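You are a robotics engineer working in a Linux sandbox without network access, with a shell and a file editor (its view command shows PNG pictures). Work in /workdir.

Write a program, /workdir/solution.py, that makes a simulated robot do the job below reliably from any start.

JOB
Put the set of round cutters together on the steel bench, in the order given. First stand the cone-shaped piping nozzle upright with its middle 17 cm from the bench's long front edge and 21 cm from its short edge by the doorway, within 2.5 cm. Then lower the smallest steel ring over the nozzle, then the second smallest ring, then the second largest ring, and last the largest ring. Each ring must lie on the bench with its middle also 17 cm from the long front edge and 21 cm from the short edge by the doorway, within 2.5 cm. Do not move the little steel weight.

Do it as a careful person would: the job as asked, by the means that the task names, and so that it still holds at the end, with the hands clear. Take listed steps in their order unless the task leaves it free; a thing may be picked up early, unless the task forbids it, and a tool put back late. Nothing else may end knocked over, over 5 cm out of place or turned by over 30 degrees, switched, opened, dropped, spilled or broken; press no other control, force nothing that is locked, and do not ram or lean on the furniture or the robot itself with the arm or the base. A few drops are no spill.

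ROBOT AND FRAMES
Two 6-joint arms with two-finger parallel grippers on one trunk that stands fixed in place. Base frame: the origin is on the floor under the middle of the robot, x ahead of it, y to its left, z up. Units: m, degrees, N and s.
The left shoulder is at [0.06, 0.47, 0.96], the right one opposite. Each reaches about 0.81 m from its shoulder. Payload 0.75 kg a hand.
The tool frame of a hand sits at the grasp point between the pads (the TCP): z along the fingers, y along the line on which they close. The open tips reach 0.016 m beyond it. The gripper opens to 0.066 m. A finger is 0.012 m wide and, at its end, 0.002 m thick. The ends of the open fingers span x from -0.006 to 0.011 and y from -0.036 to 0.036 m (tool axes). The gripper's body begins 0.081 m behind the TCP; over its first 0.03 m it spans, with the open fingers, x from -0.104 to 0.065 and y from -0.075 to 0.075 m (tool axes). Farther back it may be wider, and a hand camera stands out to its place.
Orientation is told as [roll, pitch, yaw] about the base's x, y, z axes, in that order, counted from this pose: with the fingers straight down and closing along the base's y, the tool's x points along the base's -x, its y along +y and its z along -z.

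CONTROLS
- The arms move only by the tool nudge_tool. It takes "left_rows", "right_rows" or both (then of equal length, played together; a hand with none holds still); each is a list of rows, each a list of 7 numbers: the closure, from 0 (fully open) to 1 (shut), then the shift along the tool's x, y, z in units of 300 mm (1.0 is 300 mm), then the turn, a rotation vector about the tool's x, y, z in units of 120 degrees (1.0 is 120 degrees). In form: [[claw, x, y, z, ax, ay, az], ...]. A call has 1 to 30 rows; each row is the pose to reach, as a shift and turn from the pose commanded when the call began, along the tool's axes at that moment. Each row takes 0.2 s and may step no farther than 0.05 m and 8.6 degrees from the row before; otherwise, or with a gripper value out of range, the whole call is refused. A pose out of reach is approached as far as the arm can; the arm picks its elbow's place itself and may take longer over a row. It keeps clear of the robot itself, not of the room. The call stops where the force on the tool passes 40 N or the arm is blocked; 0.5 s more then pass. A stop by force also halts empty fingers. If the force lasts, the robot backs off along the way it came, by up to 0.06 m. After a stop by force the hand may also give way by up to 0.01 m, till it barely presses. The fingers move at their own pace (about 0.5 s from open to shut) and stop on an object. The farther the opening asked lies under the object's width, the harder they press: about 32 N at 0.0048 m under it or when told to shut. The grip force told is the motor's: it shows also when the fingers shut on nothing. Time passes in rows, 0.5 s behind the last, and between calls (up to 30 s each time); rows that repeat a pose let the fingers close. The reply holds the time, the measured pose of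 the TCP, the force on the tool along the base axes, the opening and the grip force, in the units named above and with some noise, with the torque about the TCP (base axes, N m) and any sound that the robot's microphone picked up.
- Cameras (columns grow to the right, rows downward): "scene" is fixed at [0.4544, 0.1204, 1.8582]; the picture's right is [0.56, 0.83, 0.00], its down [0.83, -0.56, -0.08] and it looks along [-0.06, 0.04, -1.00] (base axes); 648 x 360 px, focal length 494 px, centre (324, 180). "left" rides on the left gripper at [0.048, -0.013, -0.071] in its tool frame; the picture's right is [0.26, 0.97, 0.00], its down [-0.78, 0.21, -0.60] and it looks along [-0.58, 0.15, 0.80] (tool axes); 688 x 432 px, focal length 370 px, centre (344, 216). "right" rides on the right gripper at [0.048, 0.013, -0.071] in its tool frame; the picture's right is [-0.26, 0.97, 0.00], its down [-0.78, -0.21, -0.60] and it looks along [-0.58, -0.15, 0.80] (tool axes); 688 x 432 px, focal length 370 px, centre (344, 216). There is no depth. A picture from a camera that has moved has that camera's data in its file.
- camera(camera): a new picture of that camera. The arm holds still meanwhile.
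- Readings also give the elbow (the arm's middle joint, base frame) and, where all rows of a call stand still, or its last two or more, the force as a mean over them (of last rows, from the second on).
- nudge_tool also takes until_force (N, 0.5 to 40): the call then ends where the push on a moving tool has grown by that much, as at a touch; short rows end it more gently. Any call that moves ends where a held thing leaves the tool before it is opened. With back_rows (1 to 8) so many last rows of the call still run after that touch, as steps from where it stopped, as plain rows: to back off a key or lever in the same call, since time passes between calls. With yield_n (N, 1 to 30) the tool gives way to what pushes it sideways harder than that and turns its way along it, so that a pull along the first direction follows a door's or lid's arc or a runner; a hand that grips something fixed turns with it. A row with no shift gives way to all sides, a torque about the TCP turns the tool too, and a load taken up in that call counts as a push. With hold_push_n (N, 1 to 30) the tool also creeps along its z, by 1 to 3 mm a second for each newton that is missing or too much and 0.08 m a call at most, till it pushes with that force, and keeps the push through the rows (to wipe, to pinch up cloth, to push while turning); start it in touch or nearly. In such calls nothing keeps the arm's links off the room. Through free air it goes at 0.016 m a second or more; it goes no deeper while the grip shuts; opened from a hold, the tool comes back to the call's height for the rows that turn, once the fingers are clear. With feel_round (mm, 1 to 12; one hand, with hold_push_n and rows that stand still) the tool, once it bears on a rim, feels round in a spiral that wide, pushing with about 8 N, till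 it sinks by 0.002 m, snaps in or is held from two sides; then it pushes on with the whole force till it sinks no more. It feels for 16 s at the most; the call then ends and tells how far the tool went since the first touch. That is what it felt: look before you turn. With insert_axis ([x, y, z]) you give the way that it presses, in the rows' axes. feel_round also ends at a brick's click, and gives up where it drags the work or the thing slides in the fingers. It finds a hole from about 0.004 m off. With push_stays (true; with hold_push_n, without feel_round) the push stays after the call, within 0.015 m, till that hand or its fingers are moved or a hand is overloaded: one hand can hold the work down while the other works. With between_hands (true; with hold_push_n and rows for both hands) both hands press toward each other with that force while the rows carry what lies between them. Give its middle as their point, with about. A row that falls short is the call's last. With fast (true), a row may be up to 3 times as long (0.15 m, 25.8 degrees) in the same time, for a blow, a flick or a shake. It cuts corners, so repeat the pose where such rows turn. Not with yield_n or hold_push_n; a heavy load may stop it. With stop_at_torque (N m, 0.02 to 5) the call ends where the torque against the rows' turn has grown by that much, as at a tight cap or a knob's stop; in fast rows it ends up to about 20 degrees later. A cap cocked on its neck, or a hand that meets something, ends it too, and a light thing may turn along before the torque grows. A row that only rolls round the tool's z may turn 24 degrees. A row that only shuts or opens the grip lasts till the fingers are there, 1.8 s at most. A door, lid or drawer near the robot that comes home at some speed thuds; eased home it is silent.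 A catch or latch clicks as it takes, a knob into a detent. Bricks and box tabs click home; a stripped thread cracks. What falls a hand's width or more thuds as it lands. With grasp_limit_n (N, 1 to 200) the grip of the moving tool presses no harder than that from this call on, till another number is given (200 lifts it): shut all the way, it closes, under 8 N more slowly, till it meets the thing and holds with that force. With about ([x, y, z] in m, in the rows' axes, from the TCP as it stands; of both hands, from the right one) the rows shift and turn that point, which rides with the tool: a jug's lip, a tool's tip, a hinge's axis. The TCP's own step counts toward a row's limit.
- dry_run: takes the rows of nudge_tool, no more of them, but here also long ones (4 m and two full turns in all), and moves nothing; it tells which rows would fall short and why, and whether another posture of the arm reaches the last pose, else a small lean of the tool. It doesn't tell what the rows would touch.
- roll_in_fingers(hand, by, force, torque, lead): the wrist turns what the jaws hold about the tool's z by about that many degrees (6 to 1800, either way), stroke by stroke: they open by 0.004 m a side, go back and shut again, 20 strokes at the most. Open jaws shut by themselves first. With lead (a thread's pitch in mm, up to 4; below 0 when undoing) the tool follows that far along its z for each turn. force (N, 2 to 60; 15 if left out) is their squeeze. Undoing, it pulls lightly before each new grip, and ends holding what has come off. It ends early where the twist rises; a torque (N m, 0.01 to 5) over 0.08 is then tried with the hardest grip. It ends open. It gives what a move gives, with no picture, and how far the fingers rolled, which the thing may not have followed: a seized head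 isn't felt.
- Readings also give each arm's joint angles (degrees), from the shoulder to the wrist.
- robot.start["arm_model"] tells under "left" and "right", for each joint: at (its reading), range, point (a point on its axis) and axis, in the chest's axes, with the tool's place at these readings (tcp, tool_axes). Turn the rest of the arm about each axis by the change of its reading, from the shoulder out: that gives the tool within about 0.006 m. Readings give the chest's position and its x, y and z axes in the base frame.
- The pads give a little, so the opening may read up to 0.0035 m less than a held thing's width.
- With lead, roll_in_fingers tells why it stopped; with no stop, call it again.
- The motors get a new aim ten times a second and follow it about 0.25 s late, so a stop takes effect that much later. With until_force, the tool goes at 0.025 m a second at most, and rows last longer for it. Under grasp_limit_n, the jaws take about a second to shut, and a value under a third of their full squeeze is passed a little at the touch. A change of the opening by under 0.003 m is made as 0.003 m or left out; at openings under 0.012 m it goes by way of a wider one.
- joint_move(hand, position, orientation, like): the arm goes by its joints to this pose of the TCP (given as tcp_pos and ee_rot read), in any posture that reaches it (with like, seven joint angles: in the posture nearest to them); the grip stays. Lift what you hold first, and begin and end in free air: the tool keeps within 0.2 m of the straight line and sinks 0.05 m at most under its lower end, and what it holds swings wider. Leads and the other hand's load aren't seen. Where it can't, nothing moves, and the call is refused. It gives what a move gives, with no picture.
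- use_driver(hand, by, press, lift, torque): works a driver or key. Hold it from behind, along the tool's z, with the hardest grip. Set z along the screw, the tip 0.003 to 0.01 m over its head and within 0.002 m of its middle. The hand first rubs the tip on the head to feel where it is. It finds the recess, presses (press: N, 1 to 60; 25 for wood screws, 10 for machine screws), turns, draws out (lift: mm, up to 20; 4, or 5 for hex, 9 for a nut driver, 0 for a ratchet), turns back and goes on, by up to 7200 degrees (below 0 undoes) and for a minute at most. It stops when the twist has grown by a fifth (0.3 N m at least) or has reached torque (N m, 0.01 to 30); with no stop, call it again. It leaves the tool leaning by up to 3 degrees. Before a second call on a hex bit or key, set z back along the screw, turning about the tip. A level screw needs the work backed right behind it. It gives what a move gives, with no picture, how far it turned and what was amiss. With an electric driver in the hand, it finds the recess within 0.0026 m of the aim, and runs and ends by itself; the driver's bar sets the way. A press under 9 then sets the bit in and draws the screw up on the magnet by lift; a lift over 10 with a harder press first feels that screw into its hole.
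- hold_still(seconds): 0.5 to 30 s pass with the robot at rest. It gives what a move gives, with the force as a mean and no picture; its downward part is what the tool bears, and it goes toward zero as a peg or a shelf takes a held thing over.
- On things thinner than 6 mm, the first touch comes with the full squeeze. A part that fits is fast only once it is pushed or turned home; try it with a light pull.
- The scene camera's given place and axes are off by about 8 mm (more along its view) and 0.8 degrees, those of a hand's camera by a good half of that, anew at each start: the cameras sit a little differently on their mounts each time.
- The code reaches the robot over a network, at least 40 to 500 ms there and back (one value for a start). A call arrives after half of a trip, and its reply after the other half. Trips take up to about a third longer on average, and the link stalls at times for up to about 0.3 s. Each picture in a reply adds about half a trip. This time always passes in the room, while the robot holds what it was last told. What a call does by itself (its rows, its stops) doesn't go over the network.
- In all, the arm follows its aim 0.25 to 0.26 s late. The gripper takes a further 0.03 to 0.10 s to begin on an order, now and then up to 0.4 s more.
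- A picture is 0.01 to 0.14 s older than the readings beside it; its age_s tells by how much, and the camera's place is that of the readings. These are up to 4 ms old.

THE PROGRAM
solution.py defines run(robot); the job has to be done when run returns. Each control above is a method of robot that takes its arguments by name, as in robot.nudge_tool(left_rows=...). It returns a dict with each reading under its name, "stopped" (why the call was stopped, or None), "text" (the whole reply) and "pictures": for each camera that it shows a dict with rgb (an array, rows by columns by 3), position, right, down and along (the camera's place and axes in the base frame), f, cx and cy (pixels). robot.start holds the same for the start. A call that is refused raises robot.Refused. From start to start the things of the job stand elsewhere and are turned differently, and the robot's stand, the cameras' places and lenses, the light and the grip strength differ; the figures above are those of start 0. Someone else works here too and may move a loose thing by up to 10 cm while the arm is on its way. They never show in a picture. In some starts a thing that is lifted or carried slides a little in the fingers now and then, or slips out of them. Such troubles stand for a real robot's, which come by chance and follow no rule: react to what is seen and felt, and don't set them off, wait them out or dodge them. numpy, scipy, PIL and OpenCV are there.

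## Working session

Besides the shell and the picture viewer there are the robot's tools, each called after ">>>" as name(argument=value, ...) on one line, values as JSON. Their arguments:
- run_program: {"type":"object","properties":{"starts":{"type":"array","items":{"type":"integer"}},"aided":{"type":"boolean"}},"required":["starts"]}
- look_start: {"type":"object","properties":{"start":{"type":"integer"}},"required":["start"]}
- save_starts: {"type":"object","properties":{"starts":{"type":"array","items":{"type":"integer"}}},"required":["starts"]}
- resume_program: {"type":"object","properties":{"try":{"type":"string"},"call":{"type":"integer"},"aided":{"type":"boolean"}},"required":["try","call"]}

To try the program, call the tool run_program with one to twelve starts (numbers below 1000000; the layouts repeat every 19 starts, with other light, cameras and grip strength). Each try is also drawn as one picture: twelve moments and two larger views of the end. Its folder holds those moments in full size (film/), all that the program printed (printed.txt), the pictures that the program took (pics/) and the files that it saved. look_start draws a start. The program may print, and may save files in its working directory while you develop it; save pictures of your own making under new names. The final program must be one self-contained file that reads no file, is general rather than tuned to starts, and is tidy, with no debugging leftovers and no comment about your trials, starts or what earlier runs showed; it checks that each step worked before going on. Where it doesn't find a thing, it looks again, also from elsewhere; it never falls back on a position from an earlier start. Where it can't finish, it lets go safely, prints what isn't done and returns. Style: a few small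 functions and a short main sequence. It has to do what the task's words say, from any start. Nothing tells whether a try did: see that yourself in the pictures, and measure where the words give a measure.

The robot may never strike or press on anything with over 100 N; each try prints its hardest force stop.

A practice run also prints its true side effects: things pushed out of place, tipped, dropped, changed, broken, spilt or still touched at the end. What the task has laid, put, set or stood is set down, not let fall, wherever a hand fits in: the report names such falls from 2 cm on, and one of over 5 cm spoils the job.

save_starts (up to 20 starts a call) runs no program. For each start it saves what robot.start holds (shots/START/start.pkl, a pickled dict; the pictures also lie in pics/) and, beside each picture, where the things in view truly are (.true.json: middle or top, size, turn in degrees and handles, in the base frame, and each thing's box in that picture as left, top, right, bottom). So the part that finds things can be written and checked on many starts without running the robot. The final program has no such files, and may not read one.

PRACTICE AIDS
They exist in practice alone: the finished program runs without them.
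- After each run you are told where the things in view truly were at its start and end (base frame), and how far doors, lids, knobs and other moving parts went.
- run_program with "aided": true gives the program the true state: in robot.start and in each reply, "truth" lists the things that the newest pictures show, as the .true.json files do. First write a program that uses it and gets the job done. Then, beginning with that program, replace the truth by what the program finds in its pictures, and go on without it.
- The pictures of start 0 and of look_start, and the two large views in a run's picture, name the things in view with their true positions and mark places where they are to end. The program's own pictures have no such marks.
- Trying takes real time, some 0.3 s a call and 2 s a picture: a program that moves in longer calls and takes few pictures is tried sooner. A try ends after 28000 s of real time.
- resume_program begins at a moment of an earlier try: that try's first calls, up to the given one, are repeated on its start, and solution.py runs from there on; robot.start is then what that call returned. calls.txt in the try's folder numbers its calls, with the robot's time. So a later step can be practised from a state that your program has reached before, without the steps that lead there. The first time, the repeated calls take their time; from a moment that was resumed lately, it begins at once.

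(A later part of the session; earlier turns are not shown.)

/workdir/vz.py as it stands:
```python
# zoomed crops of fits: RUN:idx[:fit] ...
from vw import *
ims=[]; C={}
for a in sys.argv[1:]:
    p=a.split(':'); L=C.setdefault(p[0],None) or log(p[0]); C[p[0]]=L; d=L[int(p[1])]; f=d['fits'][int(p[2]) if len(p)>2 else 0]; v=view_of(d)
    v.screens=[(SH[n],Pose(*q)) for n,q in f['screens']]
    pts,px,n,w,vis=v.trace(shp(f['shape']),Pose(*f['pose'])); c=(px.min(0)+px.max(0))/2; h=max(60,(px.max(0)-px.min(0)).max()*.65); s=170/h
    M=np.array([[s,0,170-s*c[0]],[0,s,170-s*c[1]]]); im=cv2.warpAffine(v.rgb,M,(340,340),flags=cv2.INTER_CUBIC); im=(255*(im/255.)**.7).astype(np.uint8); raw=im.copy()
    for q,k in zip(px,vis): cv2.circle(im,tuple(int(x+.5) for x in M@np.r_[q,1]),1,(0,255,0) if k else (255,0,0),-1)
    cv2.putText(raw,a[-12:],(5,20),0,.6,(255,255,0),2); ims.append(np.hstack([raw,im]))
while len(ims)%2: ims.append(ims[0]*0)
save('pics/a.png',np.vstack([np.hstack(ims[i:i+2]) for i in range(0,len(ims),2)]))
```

```bash
cd /workdir && export OMP_NUM_THREADS=1 OPENBLAS_NUM_THREADS=1; ls runs; cat runs/016_start0/log.txt | cut -c1-170 | head -120
```

```text
002_start1
003_start0
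004_start0
005_start0
005_start14
005_start5
006_start0
009_start13
009_start14
009_start2
009_start23
009_start42
009_start43
009_start44
009_start47
009_start49
009_start5
009_start52
009_start6
010_start0
011_start0
011_start19
012_start0
012_start19
013_start0
013_start19
014_start0
015_start1
015_start11
015_start4
015_start9
016_start0
016_start11
   joint_move left None [6.3, -32.2, 0.0, 114.2, -0.1, 99.2, 0.5]
   joint_move right None [6.4, -32.3, 0.0, 114.2, -0.2, 99.2, 0.4]
SURVEY goal [484.4 166.6] nest off [0. 0.] {'44': [652, 234], '54': [432, 104], '74': [400, 32], '64': [496, 52]} [[544, 294], [670, 324]] t 22 call 3
PLAN nozzle l +10 s0.1
    [544. 294. 900.] [484.4 166.6] offset [0. 0. 0.] twist [0. 0. 0.]
 #4 l inspect z98 err [-0.9 -0.6 -0.8] 0.2 F [3 2 7] o66.0
   pic0 nozzle sup 0.64 share 1.00 d [-0.6 -4.   5.9] [-3.2 -1.5 12.4] lean 4 inspect
   pic0 weight sup 0.41 share 1.00 d [ 2.6 -0.2 -3. ] [ 1.1 -1.2  0. ] lean 2 is_weight
   pic0 nozzle sup 0.65 share 1.00 d [-0.1  0.   0.3] [-0.1 -0.3 -0.4] lean 4 is_weight
 #7 l take z77 err [-0.3  1.2  2.1] 0.4 F [2 1 7] o42.1
 #8 l take z62 err [-0.3 -1.3 -0.5] 0.2 F [3 1 7] o42.1
   pic1 nozzle sup 0.55 share 1.00 d [3.  1.2 0.2] [ 0.7 -0.1  3.4] lean 1 take
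 #10 l take z33 err [-0.3  0.8 -0.1] 0.4 F [3 1 7] o42.1
 #12 l take z73 err [-1.4 -1.5 -3. ] 0.4 F [ -2   0 -10] o16.3
 #13 l set_down z72 err [0.4 0.2 0.9] 0.2 F [-22   1  -6] o16.3
   pic2 nozzle sup 0.57 share 0.74 d [-0.1  0.7  1.6] [-0.6 -1.8  1.4] lean 2 check
 #15 l set_down z43 err [ 1.2 -1.   2. ] 0.5 F [-4 -1  3] o16.3
 #16 l set_down z43 err [-0.6  0.1 -1.8] 0.4 F [ 5 -1  6] o16.3
 #17 l touch_down z36 err [0.3 0.4 1.6] 0.2 F [ 4 -1  7] o16.3
 #18 l touch_down z32 err [0.6 0.  0.5] 0.5 F [ 6  1 11] o16.3
 #19 l touch_down z28 err [0.5 0.1 4.8] 0.4 F [-9  1 10] o16.3
 #21 l let_go z75 err [-1.8 -1.1 -4.7] 0.3 F [ 0  0 -9] o42.3
 #23 l park z190 err [-0.2 -2.   0.2] 0.8 F [11 -1  6] o66.0
SURVEY goal [484.4 166.6] nest off [1.6 1.4] {'44': [652, 234], '54': [432, 104], '74': [400, 32], '64': [496, 52]} [[670, 324]] t 135 call 24
PLAN 44 mm  l -30 s1.8
    [652. 234. 900.] [486. 168.] offset [-3.5  0.9  3.4] twist [1.6 2.6 0. ]
 #26 l inspect z111 err [-1.2  0.4 -5.2] 0.7 F [-25  -1  -5] o66.0
   pic3 44 mm ring sup 0.74 share 1.00 d [ 2.4 -1.2  3.9] [-0.1  3.1  0. ] lean 3 inspect
 #28 l read_nest z116 err [-1.2  0.4  1. ] 0.6 F [3 1 6] o66.0
   pic4 nozzle sup 0.45 share 1.00 d [ -2.7  -1.9 -10. ] [-1.1 -1.5 60. ] lean 2 read_nest
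 #31 l take z73 err [-2.7  1.5  0.5] 0.4 F [-22  -2  -4] o62.1
 #32 l take z60 err [-0.1  0.1 -1.3] 0.3 F [-24  -1  -1] o62.1
   pic5 44 mm ring sup 0.60 share 1.00 d [-0.6  1.2 -1.5] [-1.1 -2.   0. ] lean 2 take
 #34 l take z32 err [-0.4 -2.1 -1.8] 0.3 F [4 3 7] o62.1
 #35 l take z32 err [-0.3 -2.2 -1.9] 0.5 F [-1 -1  4] o62.1
 #36 l take z32 err [-0.9  0.7 -5.4] 0.7 F [-19  -2   0] o62.1
 #37 l take z32 err [0.4 1.9 0.9] 0.4 F [10  0 -5] o62.1
 #39 l take z75 err [-0.2  0.9 -0.4] 0.2 F [-2 -1 -9] o42.6
 #40 l lower_over z69 err [0.9 2.  3.8] 0.4 F [22  4 -1] o42.6
   pic6 44 mm ring sup 0.51 share 0.85 d [2.1 0.8 2.7] [ 2.4 -0.   0. ] lean 2 check
 #42 l lower_over z80 err [-0.6  0.2  1.5] 0.4 F [21  3 -1] o42.6
 #43 l lower_over z78 err [-2.4  0.8 -0.6] 0.3 F [20  4 -1] o42.6
   pic7 44 mm ring sup 0.60 share 0.85 d [-0.5  0.2  0.2] [ 0.6  0.5 -0. ] lean 1 check
   pic7 Group sup 0.42 share 1.00 d [ 1.9  4.3 -3.6] [ 1.3 -0.5 -0. ] lean 1 lower_over
      foot [-4.  -2.1 57.1] lean 1.5
 #45 l put_away z51 err [-0.7  1.7  0.8] 0.2 F [4 1 6] o42.6
 #46 l touch_down z47 err [-0.1 -0.  -2.2] 0.1 F [5 1 6] o42.6
 #47 l touch_down z40 err [ 0.1  0.1 -1.8] 0.0 F [5 0 6] o42.6
 #48 l touch_down z33 err [-0.5 -0.1  0.3] 0.0 F [4 0 7] o42.6
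 #49 l touch_down z28 err [ 1.2 -0.3  4.4] 0.7 F [6 0 9] o42.6
 #51 l let_go z70 err [0.7 0.3 1.2] 0.1 F [24  1 -1] o61.6
Trouble: the nest is not seen through the 44 mm ring
 #54 l park z190 err [-2.2  1.2  0.4] 0.4 F [11  0  4] o65.5
SURVEY goal [484.4 166.6] nest off [1.6 1.4] {'44': [650, 234], '54': [432, 104], '74': [400, 32], '64': [496, 52]} [[670, 324]] t 328 call 55
PLAN 44 mm  l -30 s1.7
    [650. 234. 900.] [486. 168.] offset [-2.2 -1.6 -1.7] twist [2.3 3.6 0. ]
 #57 l inspect z106 err [ 1.  -3.9 -3.4] 0.8 F [-24  -1  -5] o65.5
   pic8 44 mm ring sup 0.75 share 1.00 d [1.6 2.9 8. ] [ 1.   3.4 -0. ] lean 4 inspect
 #59 l read_nest z115 err [-2.2  1.3 -2.6] 0.2 F [2 3 6] o65.5
   pic9 nozzle sup 0.45 share 1.00 d [-4.5 -1.8 -8.9] [ -0.   -0.9 -30.7] lean 1 read_nest
 #62 l take z72 err [ 1.6  1.5 -2.1] 0.3 F [-24  -1  -3] o61.6
 #63 l take z59 err [ 1.3 -0.8 -0.5] 0.3 F [-24  -1  -3] o61.6
   pic10 44 mm ring sup 0.02 share 1.00 d [-0.1 -0.6  0.4] [-0.1  0.   0. ] lean 0 take
 #66 l let_go z102 err [-0.1  0.2  1.9] 0.2 F [25  2  1] o61.6
Trouble: the 44 mm ring is no longer where it was
 #69 l park z190 err [-2.3  2.4  1.3] 0.8 F [11  1  7] o65.5
SURVEY goal [484.4 166.6] nest off [1.6 1.4] {'44': [626, 284], '54': [432, 104], '74': [400, 32], '64': [496, 52]} [[670, 324]] t 438 call 70
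PLAN 44 mm  l -25 s1.2
    [626. 284. 900.] [486. 168.] offset [-1.1 -1.8 -1.5] twist [2.3 0.9 0. ]
 #72 l inspect z108 err [-2.6 -0.6 -8.5] 1.2 F [-18   0  -3] o65.5
   pic11 44 mm ring sup 0.78 share 1.00 d [ 1.7 -1.7  4.7] [-0.2 -2.2  0. ] lean 2 inspect
 #74 l read_nest z112 err [-0.8 -2.   2. ] 0.6 F [ 4 -2  7] o65.5
   pic12 nozzle sup 0.42 share 1.00 d [-7.6  5.2 -1. ] [ 3.6 -5.2 43.4] lean 6 read_nest
 #77 l take z70 err [-0.5 -2.8  0.9] 0.2 F [-16   1  -2] o61.6
 #78 l take z56 err [0.2 0.5 0.8] 0.3 F [-8  1  3] o61.6
   pic13 44 mm ring sup 0.62 share 1.00 d [-2.1 -3.4 -2.6] [-3.2  3.6 -0. ] lean 5 take
 #80 l take z28 err [ 1.6  1.8 -1.7] 0.4 F [-24   1  -4] o61.6
 #81 l take z28 err [ 0.3 -0.3 -1.3] 0.2 F [27  0  0] o61.6
 #83 l take z67 err [ 0.9 -0.2 -2.4] 0.7 F [ 6  0 -8] o41.2
 #84 l lower_over z67 err [ 1.1 -1.8 -1.2] 0.1 F [-21   4  -4] o41.2
   pic14 44 mm ring sup 0.62 share 0.82 d [ 0.6 -2.8 -3.3] [ 1.5 -2.3 -0. ] lean 3 check
 #86 l lower_over z84 err [ 1.2 -2.8 -3.7] 0.5 F [ 0  0 -9] o41.2
 #87 l lower_over z84 err [ 0.8 -0.6  3.9] 0.5 F [21 -5  2] o41.2
 #88 l lower_over z84 err [-1.3 -0.  -0. ] 0.2 F [23 -2  1] o41.2
   pic15 44 mm ring sup 0.55 share 0.86 d [-0.3 -0.3 -0.1] [0.2 0.2 0. ] lean 0 check
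   pic15 Group sup 0.35 share 0.97 d [10.2  2.6 -3.5] [-1.2  1.3  0. ] lean 2 lower_over
      foot [-11.6  -2.1  57.4] lean 1.8
 #90 l put_away z51 err [-0.1 -0.9  0.3] 0.2 F [3 0 7] o41.2
 #91 l touch_down z46 err [ 0.3 -0.1 -0.5] 0.0 F [5 0 7] o41.2
 #92 l touch_down z40 err [-0.4 -0.1  0.2] 0.2 F [5 0 6] o41.2
 #93 l touch_down z36 err [ 0.4 -0.1  0.9] 0.1 F [4 0 5] o41.2
 #94 l touch_down z31 err [-0.6  1.2 -2.2] 0.4 F [7 0 5] o41.2
 #95 l touch_down z24 err [-0.   1.   2.8] 0.4 F [-13   1   3] o41.2
 #96 l touch_down z22 err [2.2 0.2 4.6] 0.7 F [ 8  0 12] o41.2
 #98 l let_go z67 err [ 0.2 -0.1 -0.9] 0.1 F [22  0  0] o62.1
Trouble: the nest is not seen through the 44 mm ring
 #101 l park z190 err [-2.2 -0.7  2.4] 0.6 F [10 -1  8] o66.0
SURVEY goal [484.4 166.6] nest off [1.6 1.4] {'44': [628, 282], '74': [400, 32], '54': [432, 104], '64': [496, 52]} [[670, 324]] t 654 call 102
PLAN 44 mm  l -25 s1.2
    [628. 282. 900.] [486. 168.] offset [-17.4  -7.8   1. ] twist [-0.   0.4  0. ]
 #104 l inspect z110 err [ 1.3 -0.8 -2.9] 0.3 F [ 4 -2  7] o66.0
   pic16 44 mm ring sup 0.77 share 1.00 d [14.6  0.2  0.7] [-2.9  3.1 -0. ] lean 4 inspect
 #106 l read_nest z113 err [-0.  -2.8  2.2] 0.4 F [ 6 -2  7] o66.0
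   pic17 nozzle sup 0.45 share 1.00 d [-2.6 -0.8 -6.9] [ 2.8 -3.9 46.8] lean 5 read_nest
 #109 l take z71 err [ 0.3 -0.2  2.4] 0.4 F [1 0 6] o62.1
 #110 l take z57 err [-0.6  0.1 -5.1] 0.7 F [-14   1  -1] o62.1
 #111 l take z57 err [ 0.3 -0.7 -3.7] 0.4 F [11  0 -3] o62.1
   pic18 44 mm ring sup 0.71 share 1.00 d [-2.5 -1.6 -2.4] [-1.1 -0.8 -0. ] lean 1 take
 #113 l take z27 err [ 0.7 -0.7 -0.1] 0.4 F [ 5 -2  6] o62.1
 #115 l take z65 err [-0.3 -0.2 -3.2] 0.6 F [ -2   0 -10] o42.3
 #116 l lower_over z61 err [-1.8 -1.8  4.6] 0.3 F [13 -2 -3] o42.3
   pic19 44 mm ring sup 0.62 share 0.89 d [ 0.5 -1.5 -4.9] [-0.5 -4.2  0. ] lean 4 check
 #118 l lower_over z81 err [-1.3 -1.4  0.2] 0.2 F [-26   3  -7] o42.3
 #119 l lower_over z80 err [ 1.  -0.  -2.7] 0.7 F [28 -3  2] o42.3
   pic20 44 mm ring sup 0.67 share 0.88 d [-0.2 -0.  -0.1] [-1.  -0.6  0. ] lean 1 check
   pic20 Group sup 0.42 share 1.00 d [-1.   5.2 -3. ] [ 3.  -0.8  0. ] lean 3 lower_over
      foot [ 1.3 -5.6 54.2] lean 3.7
 #121 l put_away z50 err [-1.1 -0.5 -1.8] 0.2 F [32 -3  3] o42.3
 #122 l touch_down z44 err [-0.9  0.1 -2.8] 0.1 F [31 -4  2] o42.3
 #123 l touch_down z36 err [0.8 0.3 1.5] 0.5 F [ 6 -1  7] o42.3
```

```bash
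cd /workdir && cat runs/016_start11/log.txt | cut -c1-150 | grep -v "^ #" | head -230
```

```text
   joint_move left None [6.3, -32.2, 0.0, 114.3, -0.1, 98.6, 0.5]
   joint_move right None [6.4, -32.3, 0.0, 114.2, 0.0, 99.2, 0.5]
SURVEY goal [553.5 104.1] nest off [0. 0.] {'54': [446, 110], '74': [400, 4], '64': [502, 24], '44': [652, 192]} [[520, 256], [792, -134], [822, -434]
PLAN nozzle l +25 s0.9
    [520. 256. 900.] [553.5 104.1] offset [0. 0. 0.] twist [0. 0. 0.]
   pic0 nozzle sup 0.72 share 1.00 d [-1.5 -1.5 -2.4] [  1.5  -0.1 -13.3] lean 1 inspect
   pic0 weight sup 0.40 share 1.00 d [-0.4  0.5 -0.9] [ 0.6 -0.  -0. ] lean 1 is_weight
   pic0 nozzle sup 0.72 share 1.00 d [ 0.1 -0.1 -0.1] [ 0.   0.1 -0.4] lean 2 is_weight
   pic1 nozzle sup 0.02 share 1.00 d [-0.3  0.6  0.4] [-0.1  0.1  4.3] lean 0 take
Trouble: the nozzle is no longer where it was
SURVEY goal [553.5 104.1] nest off [0. 0.] {'54': [446, 110], '74': [400, 4], '64': [502, 24], '44': [652, 192]} [[468, 224], [792, -134], [686, 312],
PLAN nozzle l +25 s0.9
    [468. 224. 900.] [553.5 104.1] offset [-1.9 -3.7 -1.8] twist [-1.5 -0.3  0. ]
   pic2 nozzle sup 0.71 share 1.00 d [-0.7  0.6  0.1] [  0.    0.2 -16.4] lean 0 inspect
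   pic2 weight sup 0.40 share 1.00 d [-1.6  0.8  0.1] [ 0.3 -0.5  0. ] lean 1 is_weight
   pic2 nozzle sup 0.71 share 1.00 d [ 0.1 -0.  -0. ] [-0.  -0.  -0.2] lean 0 is_weight
   pic3 nozzle sup 0.64 share 1.00 d [ 0.4  0.4 -0.3] [-0.1  0.5  2.6] lean 1 take
   pic4 nozzle sup 0.62 share 0.82 d [ 2.4  0.8 -0.2] [ 0.3  0.2 -3.5] lean 0 check
SURVEY goal [553.5 104.1] nest off [ 0.5 -2.1] {'54': [446, 110], '64': [502, 24], '74': [400, 4], '44': [652, 192]} [[792, -134], [686, 312], [790, -
PLAN 44 mm  l -35 s2.2
    [652. 192. 900.] [554. 102.] offset [-2.4 -3.2 -1.5] twist [-1.  -0.9  0. ]
   pic5 44 mm ring sup 0.71 share 1.00 d [ 2.2 -4.3 -4.6] [-0.2  1.2  0. ] lean 1 inspect
   pic6 nozzle sup 0.47 share 1.00 d [-3.5  0.9  0.7] [-0.7 -1.  -2.3] lean 1 read_nest
   pic7 44 mm ring sup 0.69 share 1.00 d [-2.4 -0.2  1.1] [1.2 0.  0. ] lean 1 take
   pic8 44 mm ring sup 0.53 share 0.82 d [ 2.  -0.6  3.4] [ 2.3  0.2 -0. ] lean 2 check
   pic9 44 mm ring sup 0.55 share 0.84 d [  0.3   0.5 -12.5] [ 0.4 -0.2  0. ] lean 1 check
   pic9 44 mm ring sup 0.56 share 0.87 d [  0.4   0.3 -13.5] [ 0.5 -1.7 -0. ] lean 2 check
   pic9 Group sup 0.64 share 0.30 d [-20.9 -18.4   3.8] [ 0.7 -0.1  0. ] lean 1 lower_over
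      foot [19.9 20.3 36.2] lean 1.8
   pic10 44 mm ring sup 0.60 share 0.87 d [ 0.3 -0.1  1.1] [-0.3 -0.2 -0. ] lean 0 check
   pic10 Group sup 0.12 share 1.00 d [-6.5 -3.6  1.4] [ 0.9 -0.8 -0. ] lean 2 lower_over
      foot [ 6.7  3.4 34.2] lean 1.4
Trouble: the nest is not seen through the 44 mm ring
SURVEY goal [553.5 104.1] nest off [ 22.5 -14.1] {'74': [400, 4], '54': [446, 110], '64': [502, 24], '44': [652, 192]} [[792, -134], [822, -434], [512
SURVEY goal [553.5 104.1] nest off [0. 0.] {'54': [446, 110], '74': [400, 4], '64': [502, 24], '44': [652, 192]} [[792, -134], [820, -432], [512, 70],
PLAN nozzle l +25 s6.3
    [512.  70. 900.] [553.5 104.1] offset [-3.2 -4.9 -5.4] twist [-1.3 -1.2  0. ]
   pic11 nozzle sup 0.63 share 1.00 d [-0.4 -0.5  6.3] [-1.5 -1.  12.1] lean 2 inspect
   pic11 weight sup 0.46 share 1.00 d [-10.7  -7.7   5.9] [ 2.6 -0.4 -0. ] lean 3 is_weight
   pic11 nozzle sup 0.63 share 1.00 d [-0.1  0.3  0.3] [-0.3  0.  -0. ] lean 2 is_weight
   pic12 nozzle sup 0.61 share 1.00 d [1.5 0.2 1.3] [-0.7 -0.  -0.9] lean 1 take
   pic13 nozzle sup 0.65 share 0.84 d [ 2.2 -1.1 -1.6] [1.3 1.8 2.1] lean 2 check
SURVEY goal [553.5 104.1] nest off [-1.5 -2.1] {'54': [446, 110], '74': [400, 4], '64': [502, 24], '44': [652, 192]} [[792, -134], [686, 312], [790, -
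PLAN 44 mm  l -35 s2.1
    [652. 192. 900.] [552. 102.] offset [-5.1 -3.5 -0.7] twist [-0.3  1.   0. ]
   pic14 44 mm ring sup 0.72 share 1.00 d [ 1.9 -0.2 -1.3] [ 2.9  3.  -0. ] lean 4 inspect
   pic15 nozzle sup 0.48 share 1.00 d [-4.7 -1.1  0.5] [-2.7  0.3  1.5] lean 3 read_nest
   pic16 44 mm ring sup 0.70 share 1.00 d [-1.5  2.6 -1.2] [1.5 1.1 0. ] lean 2 take
   pic17 44 mm ring sup 0.60 share 0.81 d [ 2.7  1.6 -0.3] [ 0.4 -2.5 -0. ] lean 3 check
   pic18 44 mm ring sup 0.67 share 0.83 d [-0.1  0.1 -0.1] [-0.1 -0.1 -0. ] lean 0 check
   pic18 Group sup 0.44 share 1.00 d [ 1.1 -1.6  1.1] [-0.3 -2.7  0. ] lean 3 lower_over
      foot [-0.9  2.4 51.3] lean 2.6
   pic19 44 mm ring sup 0.63 share 0.82 d [ 0.7 -0.7  0.2] [-1.4 -0.9 -0.1] lean 4 check
   pic19 Group sup 0.47 share 1.00 d [-1.1  0.3 -2.5] [-0.3  1.2 -0. ] lean 2 lower_over
      foot [ 1.3 -0.  20. ] lean 1.9
SURVEY goal [553.5 104.1] nest off [-3.5 -6.1] {'54': [446, 110], '74': [400, 4], '64': [502, 24]} [[792, -134], [686, 310], [790, -198], [790, -68]] 
PLAN 54 mm  l -30 s1.4
    [446. 110. 900.] [550.  98.] offset [-2.  -4.7 -0.2] twist [-0.2 -3.2  0. ]
   pic20 54 mm ring sup 0.78 share 1.00 d [6.3 0.4 1.2] [ 0.8 -3.3  0. ] lean 3 inspect
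   pic21 44 mm ring sup 0.81 share 1.00 d [ 1.3  1.8 -0.1] [ 0.5  0.7 -0. ] lean 1 read_nest
   pic21 nozzle sup 0.32 share 1.00 d [-1.8  0.  -0.1] [ 0.  -0.   3.1] lean 1 read_nest
   pic22 44 mm ring sup 0.71 share 1.00 d [ 0.9 -0.5  0.2] [-0.3  1.9  0. ] lean 2 read_nest
   pic22 nozzle sup 0.37 share 0.90 d [ 8.4 -5.5  0.1] [ 0.7  0.1 20.7] lean 2 read_nest
   pic23 54 mm ring sup 0.69 share 1.00 d [ 1.8  0.2 -0.1] [-0.4 -0.1 -0. ] lean 0 take
   pic24 54 mm ring sup 0.56 share 0.84 d [ 1.2 -0.1  0. ] [0.  0.2 0. ] lean 0 check
   pic25 54 mm ring sup 0.67 share 0.84 d [-0.4 -0.5 -0.5] [ 0.1  0.2 -0. ] lean 0 check
   pic25 Group sup 0.73 share 1.00 d [ 0.9  1.1 -0.6] [-0.3 -1.4  0. ] lean 1 lower_over
      foot [-1.3 -0.3 53.7] lean 1.7
   pic26 54 mm ring sup 0.76 share 0.88 d [-0.8 -0.5 -2.1] [-3.2  0.8 -0.1] lean 3 check
   pic26 Group sup 0.75 share 1.00 d [-1.1 -0.7 -6.2] [-1.4 -0.4 -0. ] lean 2 lower_over
      foot [ 0.4  0.6 39.7] lean 2.2
   pic27 54 mm ring sup 0.71 share 0.88 d [ 0.  -0.1  0.1] [ 0.5 -0.1  0. ] lean 2 check
   pic27 Group sup 0.76 share 1.00 d [-0.2  0.2 -0.6] [-0.2 -0.4  0. ] lean 3 lower_over
      foot [ 0.7 -0.6 38.9] lean 0.6
   pic28 54 mm ring sup 0.72 share 0.88 d [ 0.1  0.4 -0.1] [0.6 0.  0. ] lean 2 check
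   pic28 Group sup 0.79 share 1.00 d [ 0.3 -0.   0.2] [0.4 0.1 0. ] lean 3 lower_over
      foot [ 0.3  0.4 37.2] lean 0.3
   pic29 54 mm ring sup 0.70 share 0.86 d [ 0.2 -0.   0.6] [ 0.3 -0.7  0. ] lean 3 check
   pic29 Group sup 0.81 share 1.00 d [-0.  -0.1  0.3] [-0.1 -0.1 -0. ] lean 3 lower_over
      foot [-0.   0.4 37. ] lean 0.7
   pic30 54 mm ring sup 0.68 share 0.88 d [-0.7 -0.   0.7] [0.9 0.2 0. ] lean 2 check
   pic30 Group sup 0.82 share 1.00 d [-0.2  0.1 -0. ] [ 0.  -0.1  0. ] lean 3 lower_over
      foot [-0.3 -0.1 36.4] lean 1.0
   pic31 54 mm ring sup 0.73 share 0.88 d [ 0.9 -0.5 -2.9] [-0.8  0.2 -0. ] lean 3 check
   pic31 Group sup 0.82 share 1.00 d [ 0.2 -0.3 -0.3] [-0.1  0.3 -0. ] lean 3 lower_over
      foot [-0.6  0.3 32.1] lean 0.4
   pic32 54 mm ring sup 0.70 share 0.89 d [-0.2  0.2 -0.2] [ 0.4 -0.6  0. ] lean 3 check
   pic32 Group sup 0.82 share 1.00 d [-0.4  0.3  1. ] [1.5 0.5 0. ] lean 2 lower_over
      foot [-0.8  0.7 15.6] lean 1.3
SURVEY goal [553.5 104.1] nest off [-3.5 -8.1] {'74': [400, 4], '64': [502, 24]} [[792, -134], [686, 312], [790, -198], [790, -68]] t 1079 call 166
PLAN 64 mm  l -35 s2.8
    [502.  24. 900.] [550.  96.] offset [ 0.8 -4.8  0.6] twist [-2.8 -1.8  0. ]
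   pic33 64 mm ring sup 0.71 share 1.00 d [-0.9  2.8  1.5] [-0.4  3.   0. ] lean 3 inspect
   pic34 54 mm ring sup 0.87 share 1.00 d [ 4.3 -4.3 -9.6] [-3.7 -4.3 -0. ] lean 6 read_nest
   pic34 44 mm ring sup 0.60 share 0.88 d [-2.2  2.9  0.1] [0. 0. 0.] lean 6 read_nest
   pic34 nozzle sup 0.40 share 1.00 d [2.2 0.8 0. ] [-0.9  0.8 12. ] lean 6 read_nest
   pic35 54 mm ring sup 0.86 share 0.90 d [-4.5  9.1 -4.9] [ 4.7 -5.3 -0. ] lean 7 read_nest
   pic35 44 mm ring sup 0.73 share 1.00 d [-0.2  2.   0.5] [0. 0. 0.] lean 7 read_nest
   pic35 nozzle sup 0.33 share 1.00 d [2.  1.3 0. ] [-1.1 -0.9 11.3] lean 7 read_nest
   pic36 64 mm ring sup 0.73 share 0.71 d [-3.1  3.7 -7.9] [ 2.9  1.9 -0. ] lean 3 take
   pic37 64 mm ring sup 0.72 share 0.49 d [-4.7  0.5  3.9] [-3.   2.4 -0. ] lean 4 check
   pic38 64 mm ring sup 0.79 share 0.48 d [-0.6  0.9  1.2] [-0.6 -0.4  0. ] lean 1 check
   pic38 Group sup 0.65 share 0.15 d [-0.8 -1.3 -0.2] [ 0.6 -0.4  0. ] lean 1 lower_over
      foot [-0.3  1.4 55.5] lean 1.4
   pic39 64 mm ring sup 0.72 share 0.49 d [ 0.3 -0.2 -0.2] [-0.1  0.2  0. ] lean 0 check
   pic39 Group sup 0.75 share 0.32 d [ 5.  -5.5  1.6] [2.2 2.9 0.1] lean 4 lower_over
      foot [-4.9  5.4 36.6] lean 3.6
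   pic40 64 mm ring sup 0.83 share 0.47 d [-0.2 -0.1  0.4] [-0. -0.  0.] lean 4 check
   pic40 Group sup 0.67 share 0.37 d [ 2.4 -6.1 -0.4] [-1.  -2.3 -0.1] lean 2 lower_over
      foot [-2.8  6.1 38.4] lean 2.6
   pic41 64 mm ring sup 0.78 share 0.48 d [ 0.2 -0.9 -0.7] [-0.9  0.6  0. ] lean 1 check
   pic41 Group sup 0.80 share 0.15 d [-3.4  5.8 -4.3] [-1.1  1.1  0. ] lean 2 lower_over
      foot [ 3.1 -7.3 41.6] lean 0.7
   pic42 64 mm ring sup 0.85 share 0.50 d [ 0.2 -0.9 -0.1] [-0.1 -0.1  0. ] lean 1 check
   pic42 Group sup 0.73 share 0.18 d [ 0.2  0.  -2.2] [0.4 1.7 0. ] lean 3 lower_over
      foot [ 0.6 -1.5 43.4] lean 2.3
   pic43 64 mm ring sup 0.81 share 0.48 d [-0.3  0.7  1.8] [-1.3  0.3  0.1] lean 3 check
   pic43 Group sup 0.73 share 0.20 d [-0.1 -1.1 -2.7] [0.3 2.2 0. ] lean 5 lower_over
      foot [ 0.4  0.4 47.4] lean 3.2
Trouble: something is in the way of the left hand
SURVEY goal [553.5 104.1] nest off [-5.5 -6.1] {'74': [400, 4], '64': [500, 22]} [[792, -134], [686, 312], [790, -198], [790, -68]] t 1428 call 219
PLAN 64 mm  l -35 s2.5
    [500.  22. 900.] [548.  98.] offset [ 0.3  2.2 -8.6] twist [-0.7 -1.2  0. ]
   pic44 64 mm ring sup 0.77 share 1.00 d [ 1.9 -0.4  8.1] [0.4 0.2 0. ] lean 0 inspect
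   pic45 54 mm ring sup 0.84 share 1.00 d [ 4.2 -5.5 -0.2] [-3.4 -5.1  0. ] lean 6 read_nest
   pic45 44 mm ring sup 0.72 share 1.00 d [0.1 1.4 0.8] [0. 0. 0.] lean 6 read_nest
   pic45 nozzle sup 0.42 share 1.00 d [ 5.  -5.2  0. ] [-0.   0.   0.5] lean 6 read_nest
   pic46 64 mm ring sup 0.73 share 0.72 d [-3.2  2.9 -4.9] [ 3.8  3.9 -0. ] lean 5 take
   pic47 64 mm ring sup 0.68 share 0.48 d [-4.   1.   1.2] [ 0.5  2.  -0. ] lean 2 check
   pic48 64 mm ring sup 0.75 share 0.48 d [ 0.4 -0.5  0.1] [-0.2 -0.4  0. ] lean 1 check
   pic48 Group sup 0.53 share 0.36 d [15.2 -9.8 -1.5] [-1.  1.  0.] lean 1 lower_over
      foot [-14.7   8.8  57.3] lean 1.6
   pic49 64 mm ring sup 0.78 share 0.53 d [-0.7  1.6  1.4] [-2.2 -0.7  0.1] lean 3 check
   pic49 Group sup 0.83 share 0.09 d [-9.1  4.4  1. ] [-1.1 -1.   0. ] lean 2 lower_over
      foot [ 7.4 -2.8 50.8] lean 1.4
Trouble: the nest is not seen through the 64 mm ring
SURVEY goal [553.5 104.1] nest off [-3.5 -8.1] {'74': [400, 4], '64': [500, 24]} [[792, -134], [686, 312], [820, -432], [790, -198], [790, -68]] t 164
PLAN 64 mm  l -35 s2.5
    [500.  24. 900.] [550.  96.] offset [-3.1  2.1 -3.7] twist [-1.2 -0.9  0. ]
   pic50 64 mm ring sup 0.75 share 1.00 d [ 5.  -1.9  1.9] [0.3 0.2 0. ] lean 0 inspect
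   pic51 54 mm ring sup 0.86 share 1.00 d [ 1.1 -2.   1.1] [-3.2 -3.8  0. ] lean 5 read_nest
   pic51 44 mm ring sup 0.68 share 1.00 d [0.2 1.  0.4] [ 0. -0.  0.] lean 5 read_nest
   pic51 nozzle sup 0.43 share 1.00 d [ 5.7 -4.6  0. ] [-0.1  0.1  1.5] lean 5 read_nest
   pic52 64 mm ring sup 0.74 share 0.72 d [-2.3  3.1 -2.9] [3.4 3.2 0. ] lean 5 take
   pic53 64 mm ring sup 0.70 share 0.52 d [-3.3  2.5  1.8] [1.4 1.7 0. ] lean 2 check
   pic54 64 mm ring sup 0.76 share 0.53 d [-0.2  0.1 -1.1] [-2.5 -1.5  0. ] lean 3 check
   pic54 Group sup 0.58 share 0.18 d [ 2.2 -2.7 -2.5] [-0.  -2.1 -0. ] lean 2 lower_over
      foot [-2.4  3.7 54.8] lean 3.0
   pic55 64 mm ring sup 0.76 share 0.49 d [0.  0.5 0.3] [-0.2 -0.3 -0. ] lean 2 check
   pic55 Group sup 0.57 share 0.39 d [ 4.8 -3.1  1.3] [-0.5 -0.2 -0. ] lean 2 lower_over
      foot [-4.9  4.5 36. ] lean 0.6
   pic56 64 mm ring sup 0.78 share 0.50 d [-0.  -0.  -0.1] [0.4 0.2 0. ] lean 2 check
   pic56 Group sup 0.62 share 0.26 d [0.3 0.3 0.7] [-0. -1.  0.] lean 3 lower_over
      foot [-1.3 -0.3 35.7] lean 1.5
   pic57 64 mm ring sup 0.76 share 0.51 d [-0.  -2.4 -1.4] [ 0.4  1.4 -0. ] lean 3 check
   pic57 Group sup 0.70 share 0.16 d [1.4 0.1 3.1] [-0.1 -0.1 -0. ] lean 4 lower_over
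      foot [ 1.4 -4.  27.5] lean 0.9
   pic58 64 mm ring sup 0.76 share 0.52 d [-0.2  0.9  0.9] [-0.6 -0.1 -0. ] lean 3 check
   pic58 Group sup 0.65 share 0.11 d [-1.4  1.  -2.9] [0.3 0.3 0. ] lean 3 lower_over
      foot [ 0.3  0.2 40.1] lean 0.8
   pic59 64 mm ring sup 0.77 share 0.50 d [ 0.1  0.2 -0.1] [ 0. -0.  0.] lean 3 check
   pic59 Group sup 0.67 share 0.19 d [-0.8 -1.2 -1.8] [1.6 2.9 0.1] lean 1 lower_over
      foot [ 0.2  2.2 38.1] lean 2.9
   pic60 64 mm ring sup 0.79 share 0.52 d [-0.2  0.7  2.7] [1.7 1.6 0. ] lean 3 check
   pic60 Group sup 0.63 share 0.24 d [-0.6 -0.4 -2.1] [0.  1.1 0. ] lean 1 lower_over
      foot [-0.   1.1 41.2] lean 1.8
   pic61 64 mm ring sup 0.78 share 0.52 d [-0.3  0.2  0. ] [-0.1 -0.   0. ] lean 1 check
   pic61 Group sup 0.69 share 0.21 d [ 0.6 -2.1 -3.3] [0.9 2.5 0. ] lean 4 lower_over
      foot [-1.   1.9 41.2] lean 3.0
   pic62 64 mm ring sup 0.80 share 0.52 d [-0.1  0.1 -0.2] [ 0.4 -0.1 -0. ] lean 3 check
   pic62 Group sup 0.72 share 0.11 d [-0.9  0.5 -2.3] [ 0.6  0.8 -0. ] lean 5 lower_over
      foot [ 2.8 -0.4 41.7] lean 1.5
Trouble: the 64 mm ring does not go over the 54 mm ring
SURVEY goal [553.5 104.1] nest off [-5.5 -6.1] {'64': [498, 24], '74': [400, 4]} [[792, -134], [686, 312], [790, -198], [790, -68]] t 1978 call 304
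PLAN 64 mm  l -30 s2.5
    [498.  24. 900.] [548.  98.] offset [-3.5  3.6 -2.8] twist [-1.2 -0.9  0. ]
   pic63 64 mm ring sup 0.75 share 1.00 d [ 4.1 -2.5  5.1] [2.9 2.5 0. ] lean 4 inspect
   pic64 54 mm ring sup 0.83 share 1.00 d [ 3.7 -4.9 -8.5] [-6.8 -4.3  0. ] lean 8 read_nest
   pic64 44 mm ring sup 0.67 share 1.00 d [-0.4  2.3 -0.3] [-0. -0. -0.] lean 8 read_nest
   pic64 nozzle sup 0.31 share 1.00 d [ 1.2 -0.9 -0. ] [-0.7  1.2  9.8] lean 8 read_nest
   pic65 54 mm ring sup 0.84 share 0.85 d [ -1.1  15.5 -18.5] [-1.9 -4.9  0. ] lean 5 read_nest
   pic66 64 mm ring sup 0.73 share 0.80 d [-3.8  7.8 -8.6] [3.9 1.5 0. ] lean 4 take
Trouble: the 64 mm ring is no longer where it was
SURVEY goal [553.5 104.1] nest off [-5.5 -6.1] {'64': [498, 24], '74': [400, 4]} [[792, -134], [686, 312], [790, -198], [790, -68]] t 2101 call 321
PLAN 64 mm  l -30 s2.4
    [498.  24. 900.] [548.  98.] offset [-0.6  5.6 -6.4] twist [1.3 2.8 0. ]
   pic67 64 mm ring sup 0.76 share 1.00 d [0.  1.7 7.3] [ 4.6  3.5 -0. ] lean 6 inspect
   pic68 54 mm ring sup 0.88 share 1.00 d [ 2.8 -4.1 -7.8] [-7.3 -6.7  0. ] lean 10 read_nest
   pic68 44 mm ring sup 0.69 share 0.86 d [-0.6  4.2  0.2] [-0. -0.  0.] lean 10 read_nest
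   pic68 nozzle sup 0.34 share 1.00 d [-0.9 -0.8  0. ] [ 0.2 -0.2 -1.4] lean 10 read_nest
   pic69 54 mm ring sup 0.85 share 0.80 d [-7.9 19.7 -6. ] [  3.6 -10.2  -0. ] lean 11 read_nest
   pic69 44 mm ring sup 0.59 share 0.66 d [ 3.4 -2.2  0.1] [-0.  0. -0.] lean 11 read_nest
   pic69 nozzle sup 0.24 share 1.00 d [1.7 2.7 0. ] [-1.5 -0.5  8.3] lean 11 read_nest
   pic70 64 mm ring sup 0.59 share 0.80 d [ -4.6   3.6 -13.2] [-1.  -0.5 -0. ] lean 1 take
Trouble: the 64 mm ring is no longer where it was
SURVEY goal [553.5 104.1] nest off [-5.5 -6.1] {'64': [498, 24], '74': [400, 4]} [[792, -134], [820, -432], [686, 312], [790, -198], [790, -68]] t 223
PLAN 64 mm  l -25 s1.9
    [498.  24. 900.] [548.  98.] offset [-5.9 10.8 -7.2] twist [2.4 6.9 0. ]
   pic71 64 mm ring sup 0.74 share 1.00 d [1.4 2.  1.6] [8.6 2.6 0. ] lean 9 inspect
   pic72 54 mm ring sup 0.81 share 1.00 d [ 1.2 -3.1 -4.6] [-5.5  0.  -0. ] lean 5 read_nest
   pic72 44 mm ring sup 0.77 share 1.00 d [ 0.1  2.4 -0.3] [-0. -0.  0.] lean 5 read_nest
   pic72 nozzle sup 0.31 share 1.00 d [-0.3 -1.1 -0. ] [0.  0.9 9.9] lean 5 read_nest
   pic73 54 mm ring sup 0.88 share 0.88 d [ 4.2 15.8 -9.5] [-0.3 -3.6 -0. ] lean 4 read_nest
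   pic73 44 mm ring sup 0.73 share 0.93 d [-2.3 -1.1  0.4] [ 0. -0.  0.] lean 4 read_nest
   pic73 nozzle sup 0.25 share 1.00 d [ 1.   0.1 -0. ] [ 0.   0.  -0.6] lean 4 read_nest
   pic74 64 mm ring sup 0.69 share 0.57 d [2.9 6.4 1.3] [ 2.8  1.7 -0. ] lean 3 take
   pic75 64 mm ring sup 0.65 share 0.55 d [-3.6  0.4  1.2] [-0.6  0.8 -0. ] lean 1 check
   pic76 64 mm ring sup 0.81 share 0.53 d [-0.1 -0.5 -1.2] [ 1.2  0.7 -0. ] lean 2 check
   pic76 Group sup 0.78 share 0.49 d [ 4.7 -5.6  0.6] [-0.2  0.9  0. ] lean 1 lower_over
      foot [-5.9  5.2 51.2] lean 1.4
   pic77 64 mm ring sup 0.81 share 0.53 d [-0.6 -0.4  1.6] [-0.2  0.   0. ] lean 1 check
   pic77 Group sup 0.75 share 0.47 d [-0.5 -0.6 -1.1] [-0.1 -0.3  0. ] lean 1 lower_over
      foot [ 0.7  0.3 39.3] lean 0.4
   pic78 64 mm ring sup 0.78 share 0.54 d [-0.1  2.   0.7] [2.6 0.8 0. ] lean 1 check
   pic78 Group sup 0.77 share 0.46 d [0.3 0.1 0.7] [-0.5 -0.3  0. ] lean 1 lower_over
      foot [ 1.2  0.  37.5] lean 2.2
   pic79 64 mm ring sup 0.78 share 0.53 d [0.3 0.  0.4] [ 1.2 -0.8  0. ] lean 2 check
   pic79 Group sup 0.75 share 0.45 d [ 0.1 -0.2 -1.1] [ 0.1 -0.5  0. ] lean 1 lower_over
      foot [ 1.2 -0.4 39.4] lean 1.6
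   pic80 64 mm ring sup 0.82 share 0.51 d [ 0.6  0.6 -0. ] [ 1.6 -0.1  0. ] lean 1 check
   pic80 Group sup 0.78 share 0.46 d [-1.   0.3  0.7] [-0.   0.4 -0. ] lean 1 lower_over
      foot [ 0.8 -0.4 37.2] lean 1.6
   pic81 64 mm ring sup 0.79 share 0.52 d [ 0.1 -0.1  0.9] [-0.5 -1.   0. ] lean 3 check
   pic81 Group sup 0.80 share 0.46 d [ 0.6 -0.6 -0.2] [-1.1 -0.8  0. ] lean 2 lower_over
      foot [ 1.1 -0.7 39. ] lean 1.7
   pic82 64 mm ring sup 0.80 share 0.52 d [-0.  -0.2 -1.7] [ 1.   1.4 -0. ] lean 1 check
   pic82 Group sup 0.76 share 0.47 d [-0.1  0.2 -2.2] [ 1.   1.4 -0. ] lean 1 lower_over
      foot [ 0.5 -1.1 39.7] lean 0.4
   pic83 64 mm ring sup 0.79 share 0.54 d [-1.9 -1.1 -1.1] [-3.7  2.3  0. ] lean 6 check
   pic83 Group sup 0.81 share 0.46 d [-0.9 -0.   3.7] [-0.5  0.1  0. ] lean 2 lower_over
```

```bash
cd /workdir && export OMP_NUM_THREADS=1 OPENBLAS_NUM_THREADS=1; python vz.py 016_start0:0 016_start0:1 016_start0:4 016_start0:7:1 016_start11:3 016_start11:6 016_start11:19:1 016_start11:34:2; cat util.py
```

```text
import json,pickle,numpy as np,cv2
from PIL import Image
def load(path):
    d=json.load(open(path+'.json')); d={k:(np.array(v) if isinstance(v,list) else v) for k,v in d.items()}
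    d['rgb']=np.array(Image.open(path+'.png').convert('RGB')); return d
def start(s): return pickle.load(open(f'shots/{s}/start.pkl','rb'))
def truth(s):
    T={}
    for c in ['left','right','scene']:
        for o in json.load(open(f'shots/{s}/pics/000_{c}.true.json'))['things']:
            n=o['name']
            if n=='pastry ring': n='r%d'%round(o['size'][0]*1000)
            T[n]=o
    return T
def proj(p,X):
    d=np.asarray(X)-p['position']; z=d@p['along']
    return np.stack([p['cx']+p['f']*(d@p['right'])/z,p['cy']+p['f']*(d@p['down'])/z],-1)
def back(p,uv,z):
    uv=np.asarray(uv,float); r=p['along']+((uv[...,0:1]-p['cx'])*p['right']+(uv[...,1:2]-p['cy'])*p['down'])/p['f']
    return p['position']+r*((z-p['position'][2])/r[...,2:3])
def save(path,im,s=1):
    if s!=1: im=cv2.resize(im,None,fx=s,fy=s,interpolation=cv2.INTER_CUBIC)
    Image.fromarray(im).save(path)
def top(p,x0,x1,y0,y1,z,res):
    xs=np.arange(x1,x0,-res); ys=np.arange(y1,y0,-res)
    X=np.stack(np.meshgrid(xs,ys,indexing='ij')+(np.full((len(xs),len(ys)),z),),-1)
    uv=(proj(p,X)-0.5).astype(np.float32)
    return cv2.remap(p['rgb'],uv[...,0],uv[...,1],cv2.INTER_CUBIC)
def corner_of(b):
    a=np.radians(b['yaw']); ex=np.array([np.cos(a),np.sin(a)]); ey=np.array([-ex[1],ex[0]])
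    c=np.array(b['top'][:2])-.4*ex-.77*ey; return c,ey,ex
CORN={0:(.212,.141,-45),1:(.212,.141,-45),2:(.25,.1,-90),3:(.177,.176,-45),4:(.25,.1,-90),5:(.318,-.106,-45),6:(.3,.15,-90),7:(.177,.106,-45),8:(.212,.141,-45),9:(.2,-.05,-90),10:(.248,.106,-45),11:(.283,.071,-45),12:(.212,.141,-45),13:(.2,-.1,-90),14:(.3,.15,-90),15:(.3,.05,0),16:(.283,.141,-45),17:(.248,.106,-45),18:(.283,.141,-45)}
def layout(s):
    T={}
    for k in range(s%19,60,19): T.update(truth(k))
    x,y,a=CORN[s%19]; a=np.radians(a); ex=np.array([np.cos(a),np.sin(a),0]); ey=np.array([-ex[1],ex[0],0]); c=np.array([x,y,.9])
    return T,c,ex,ey
```

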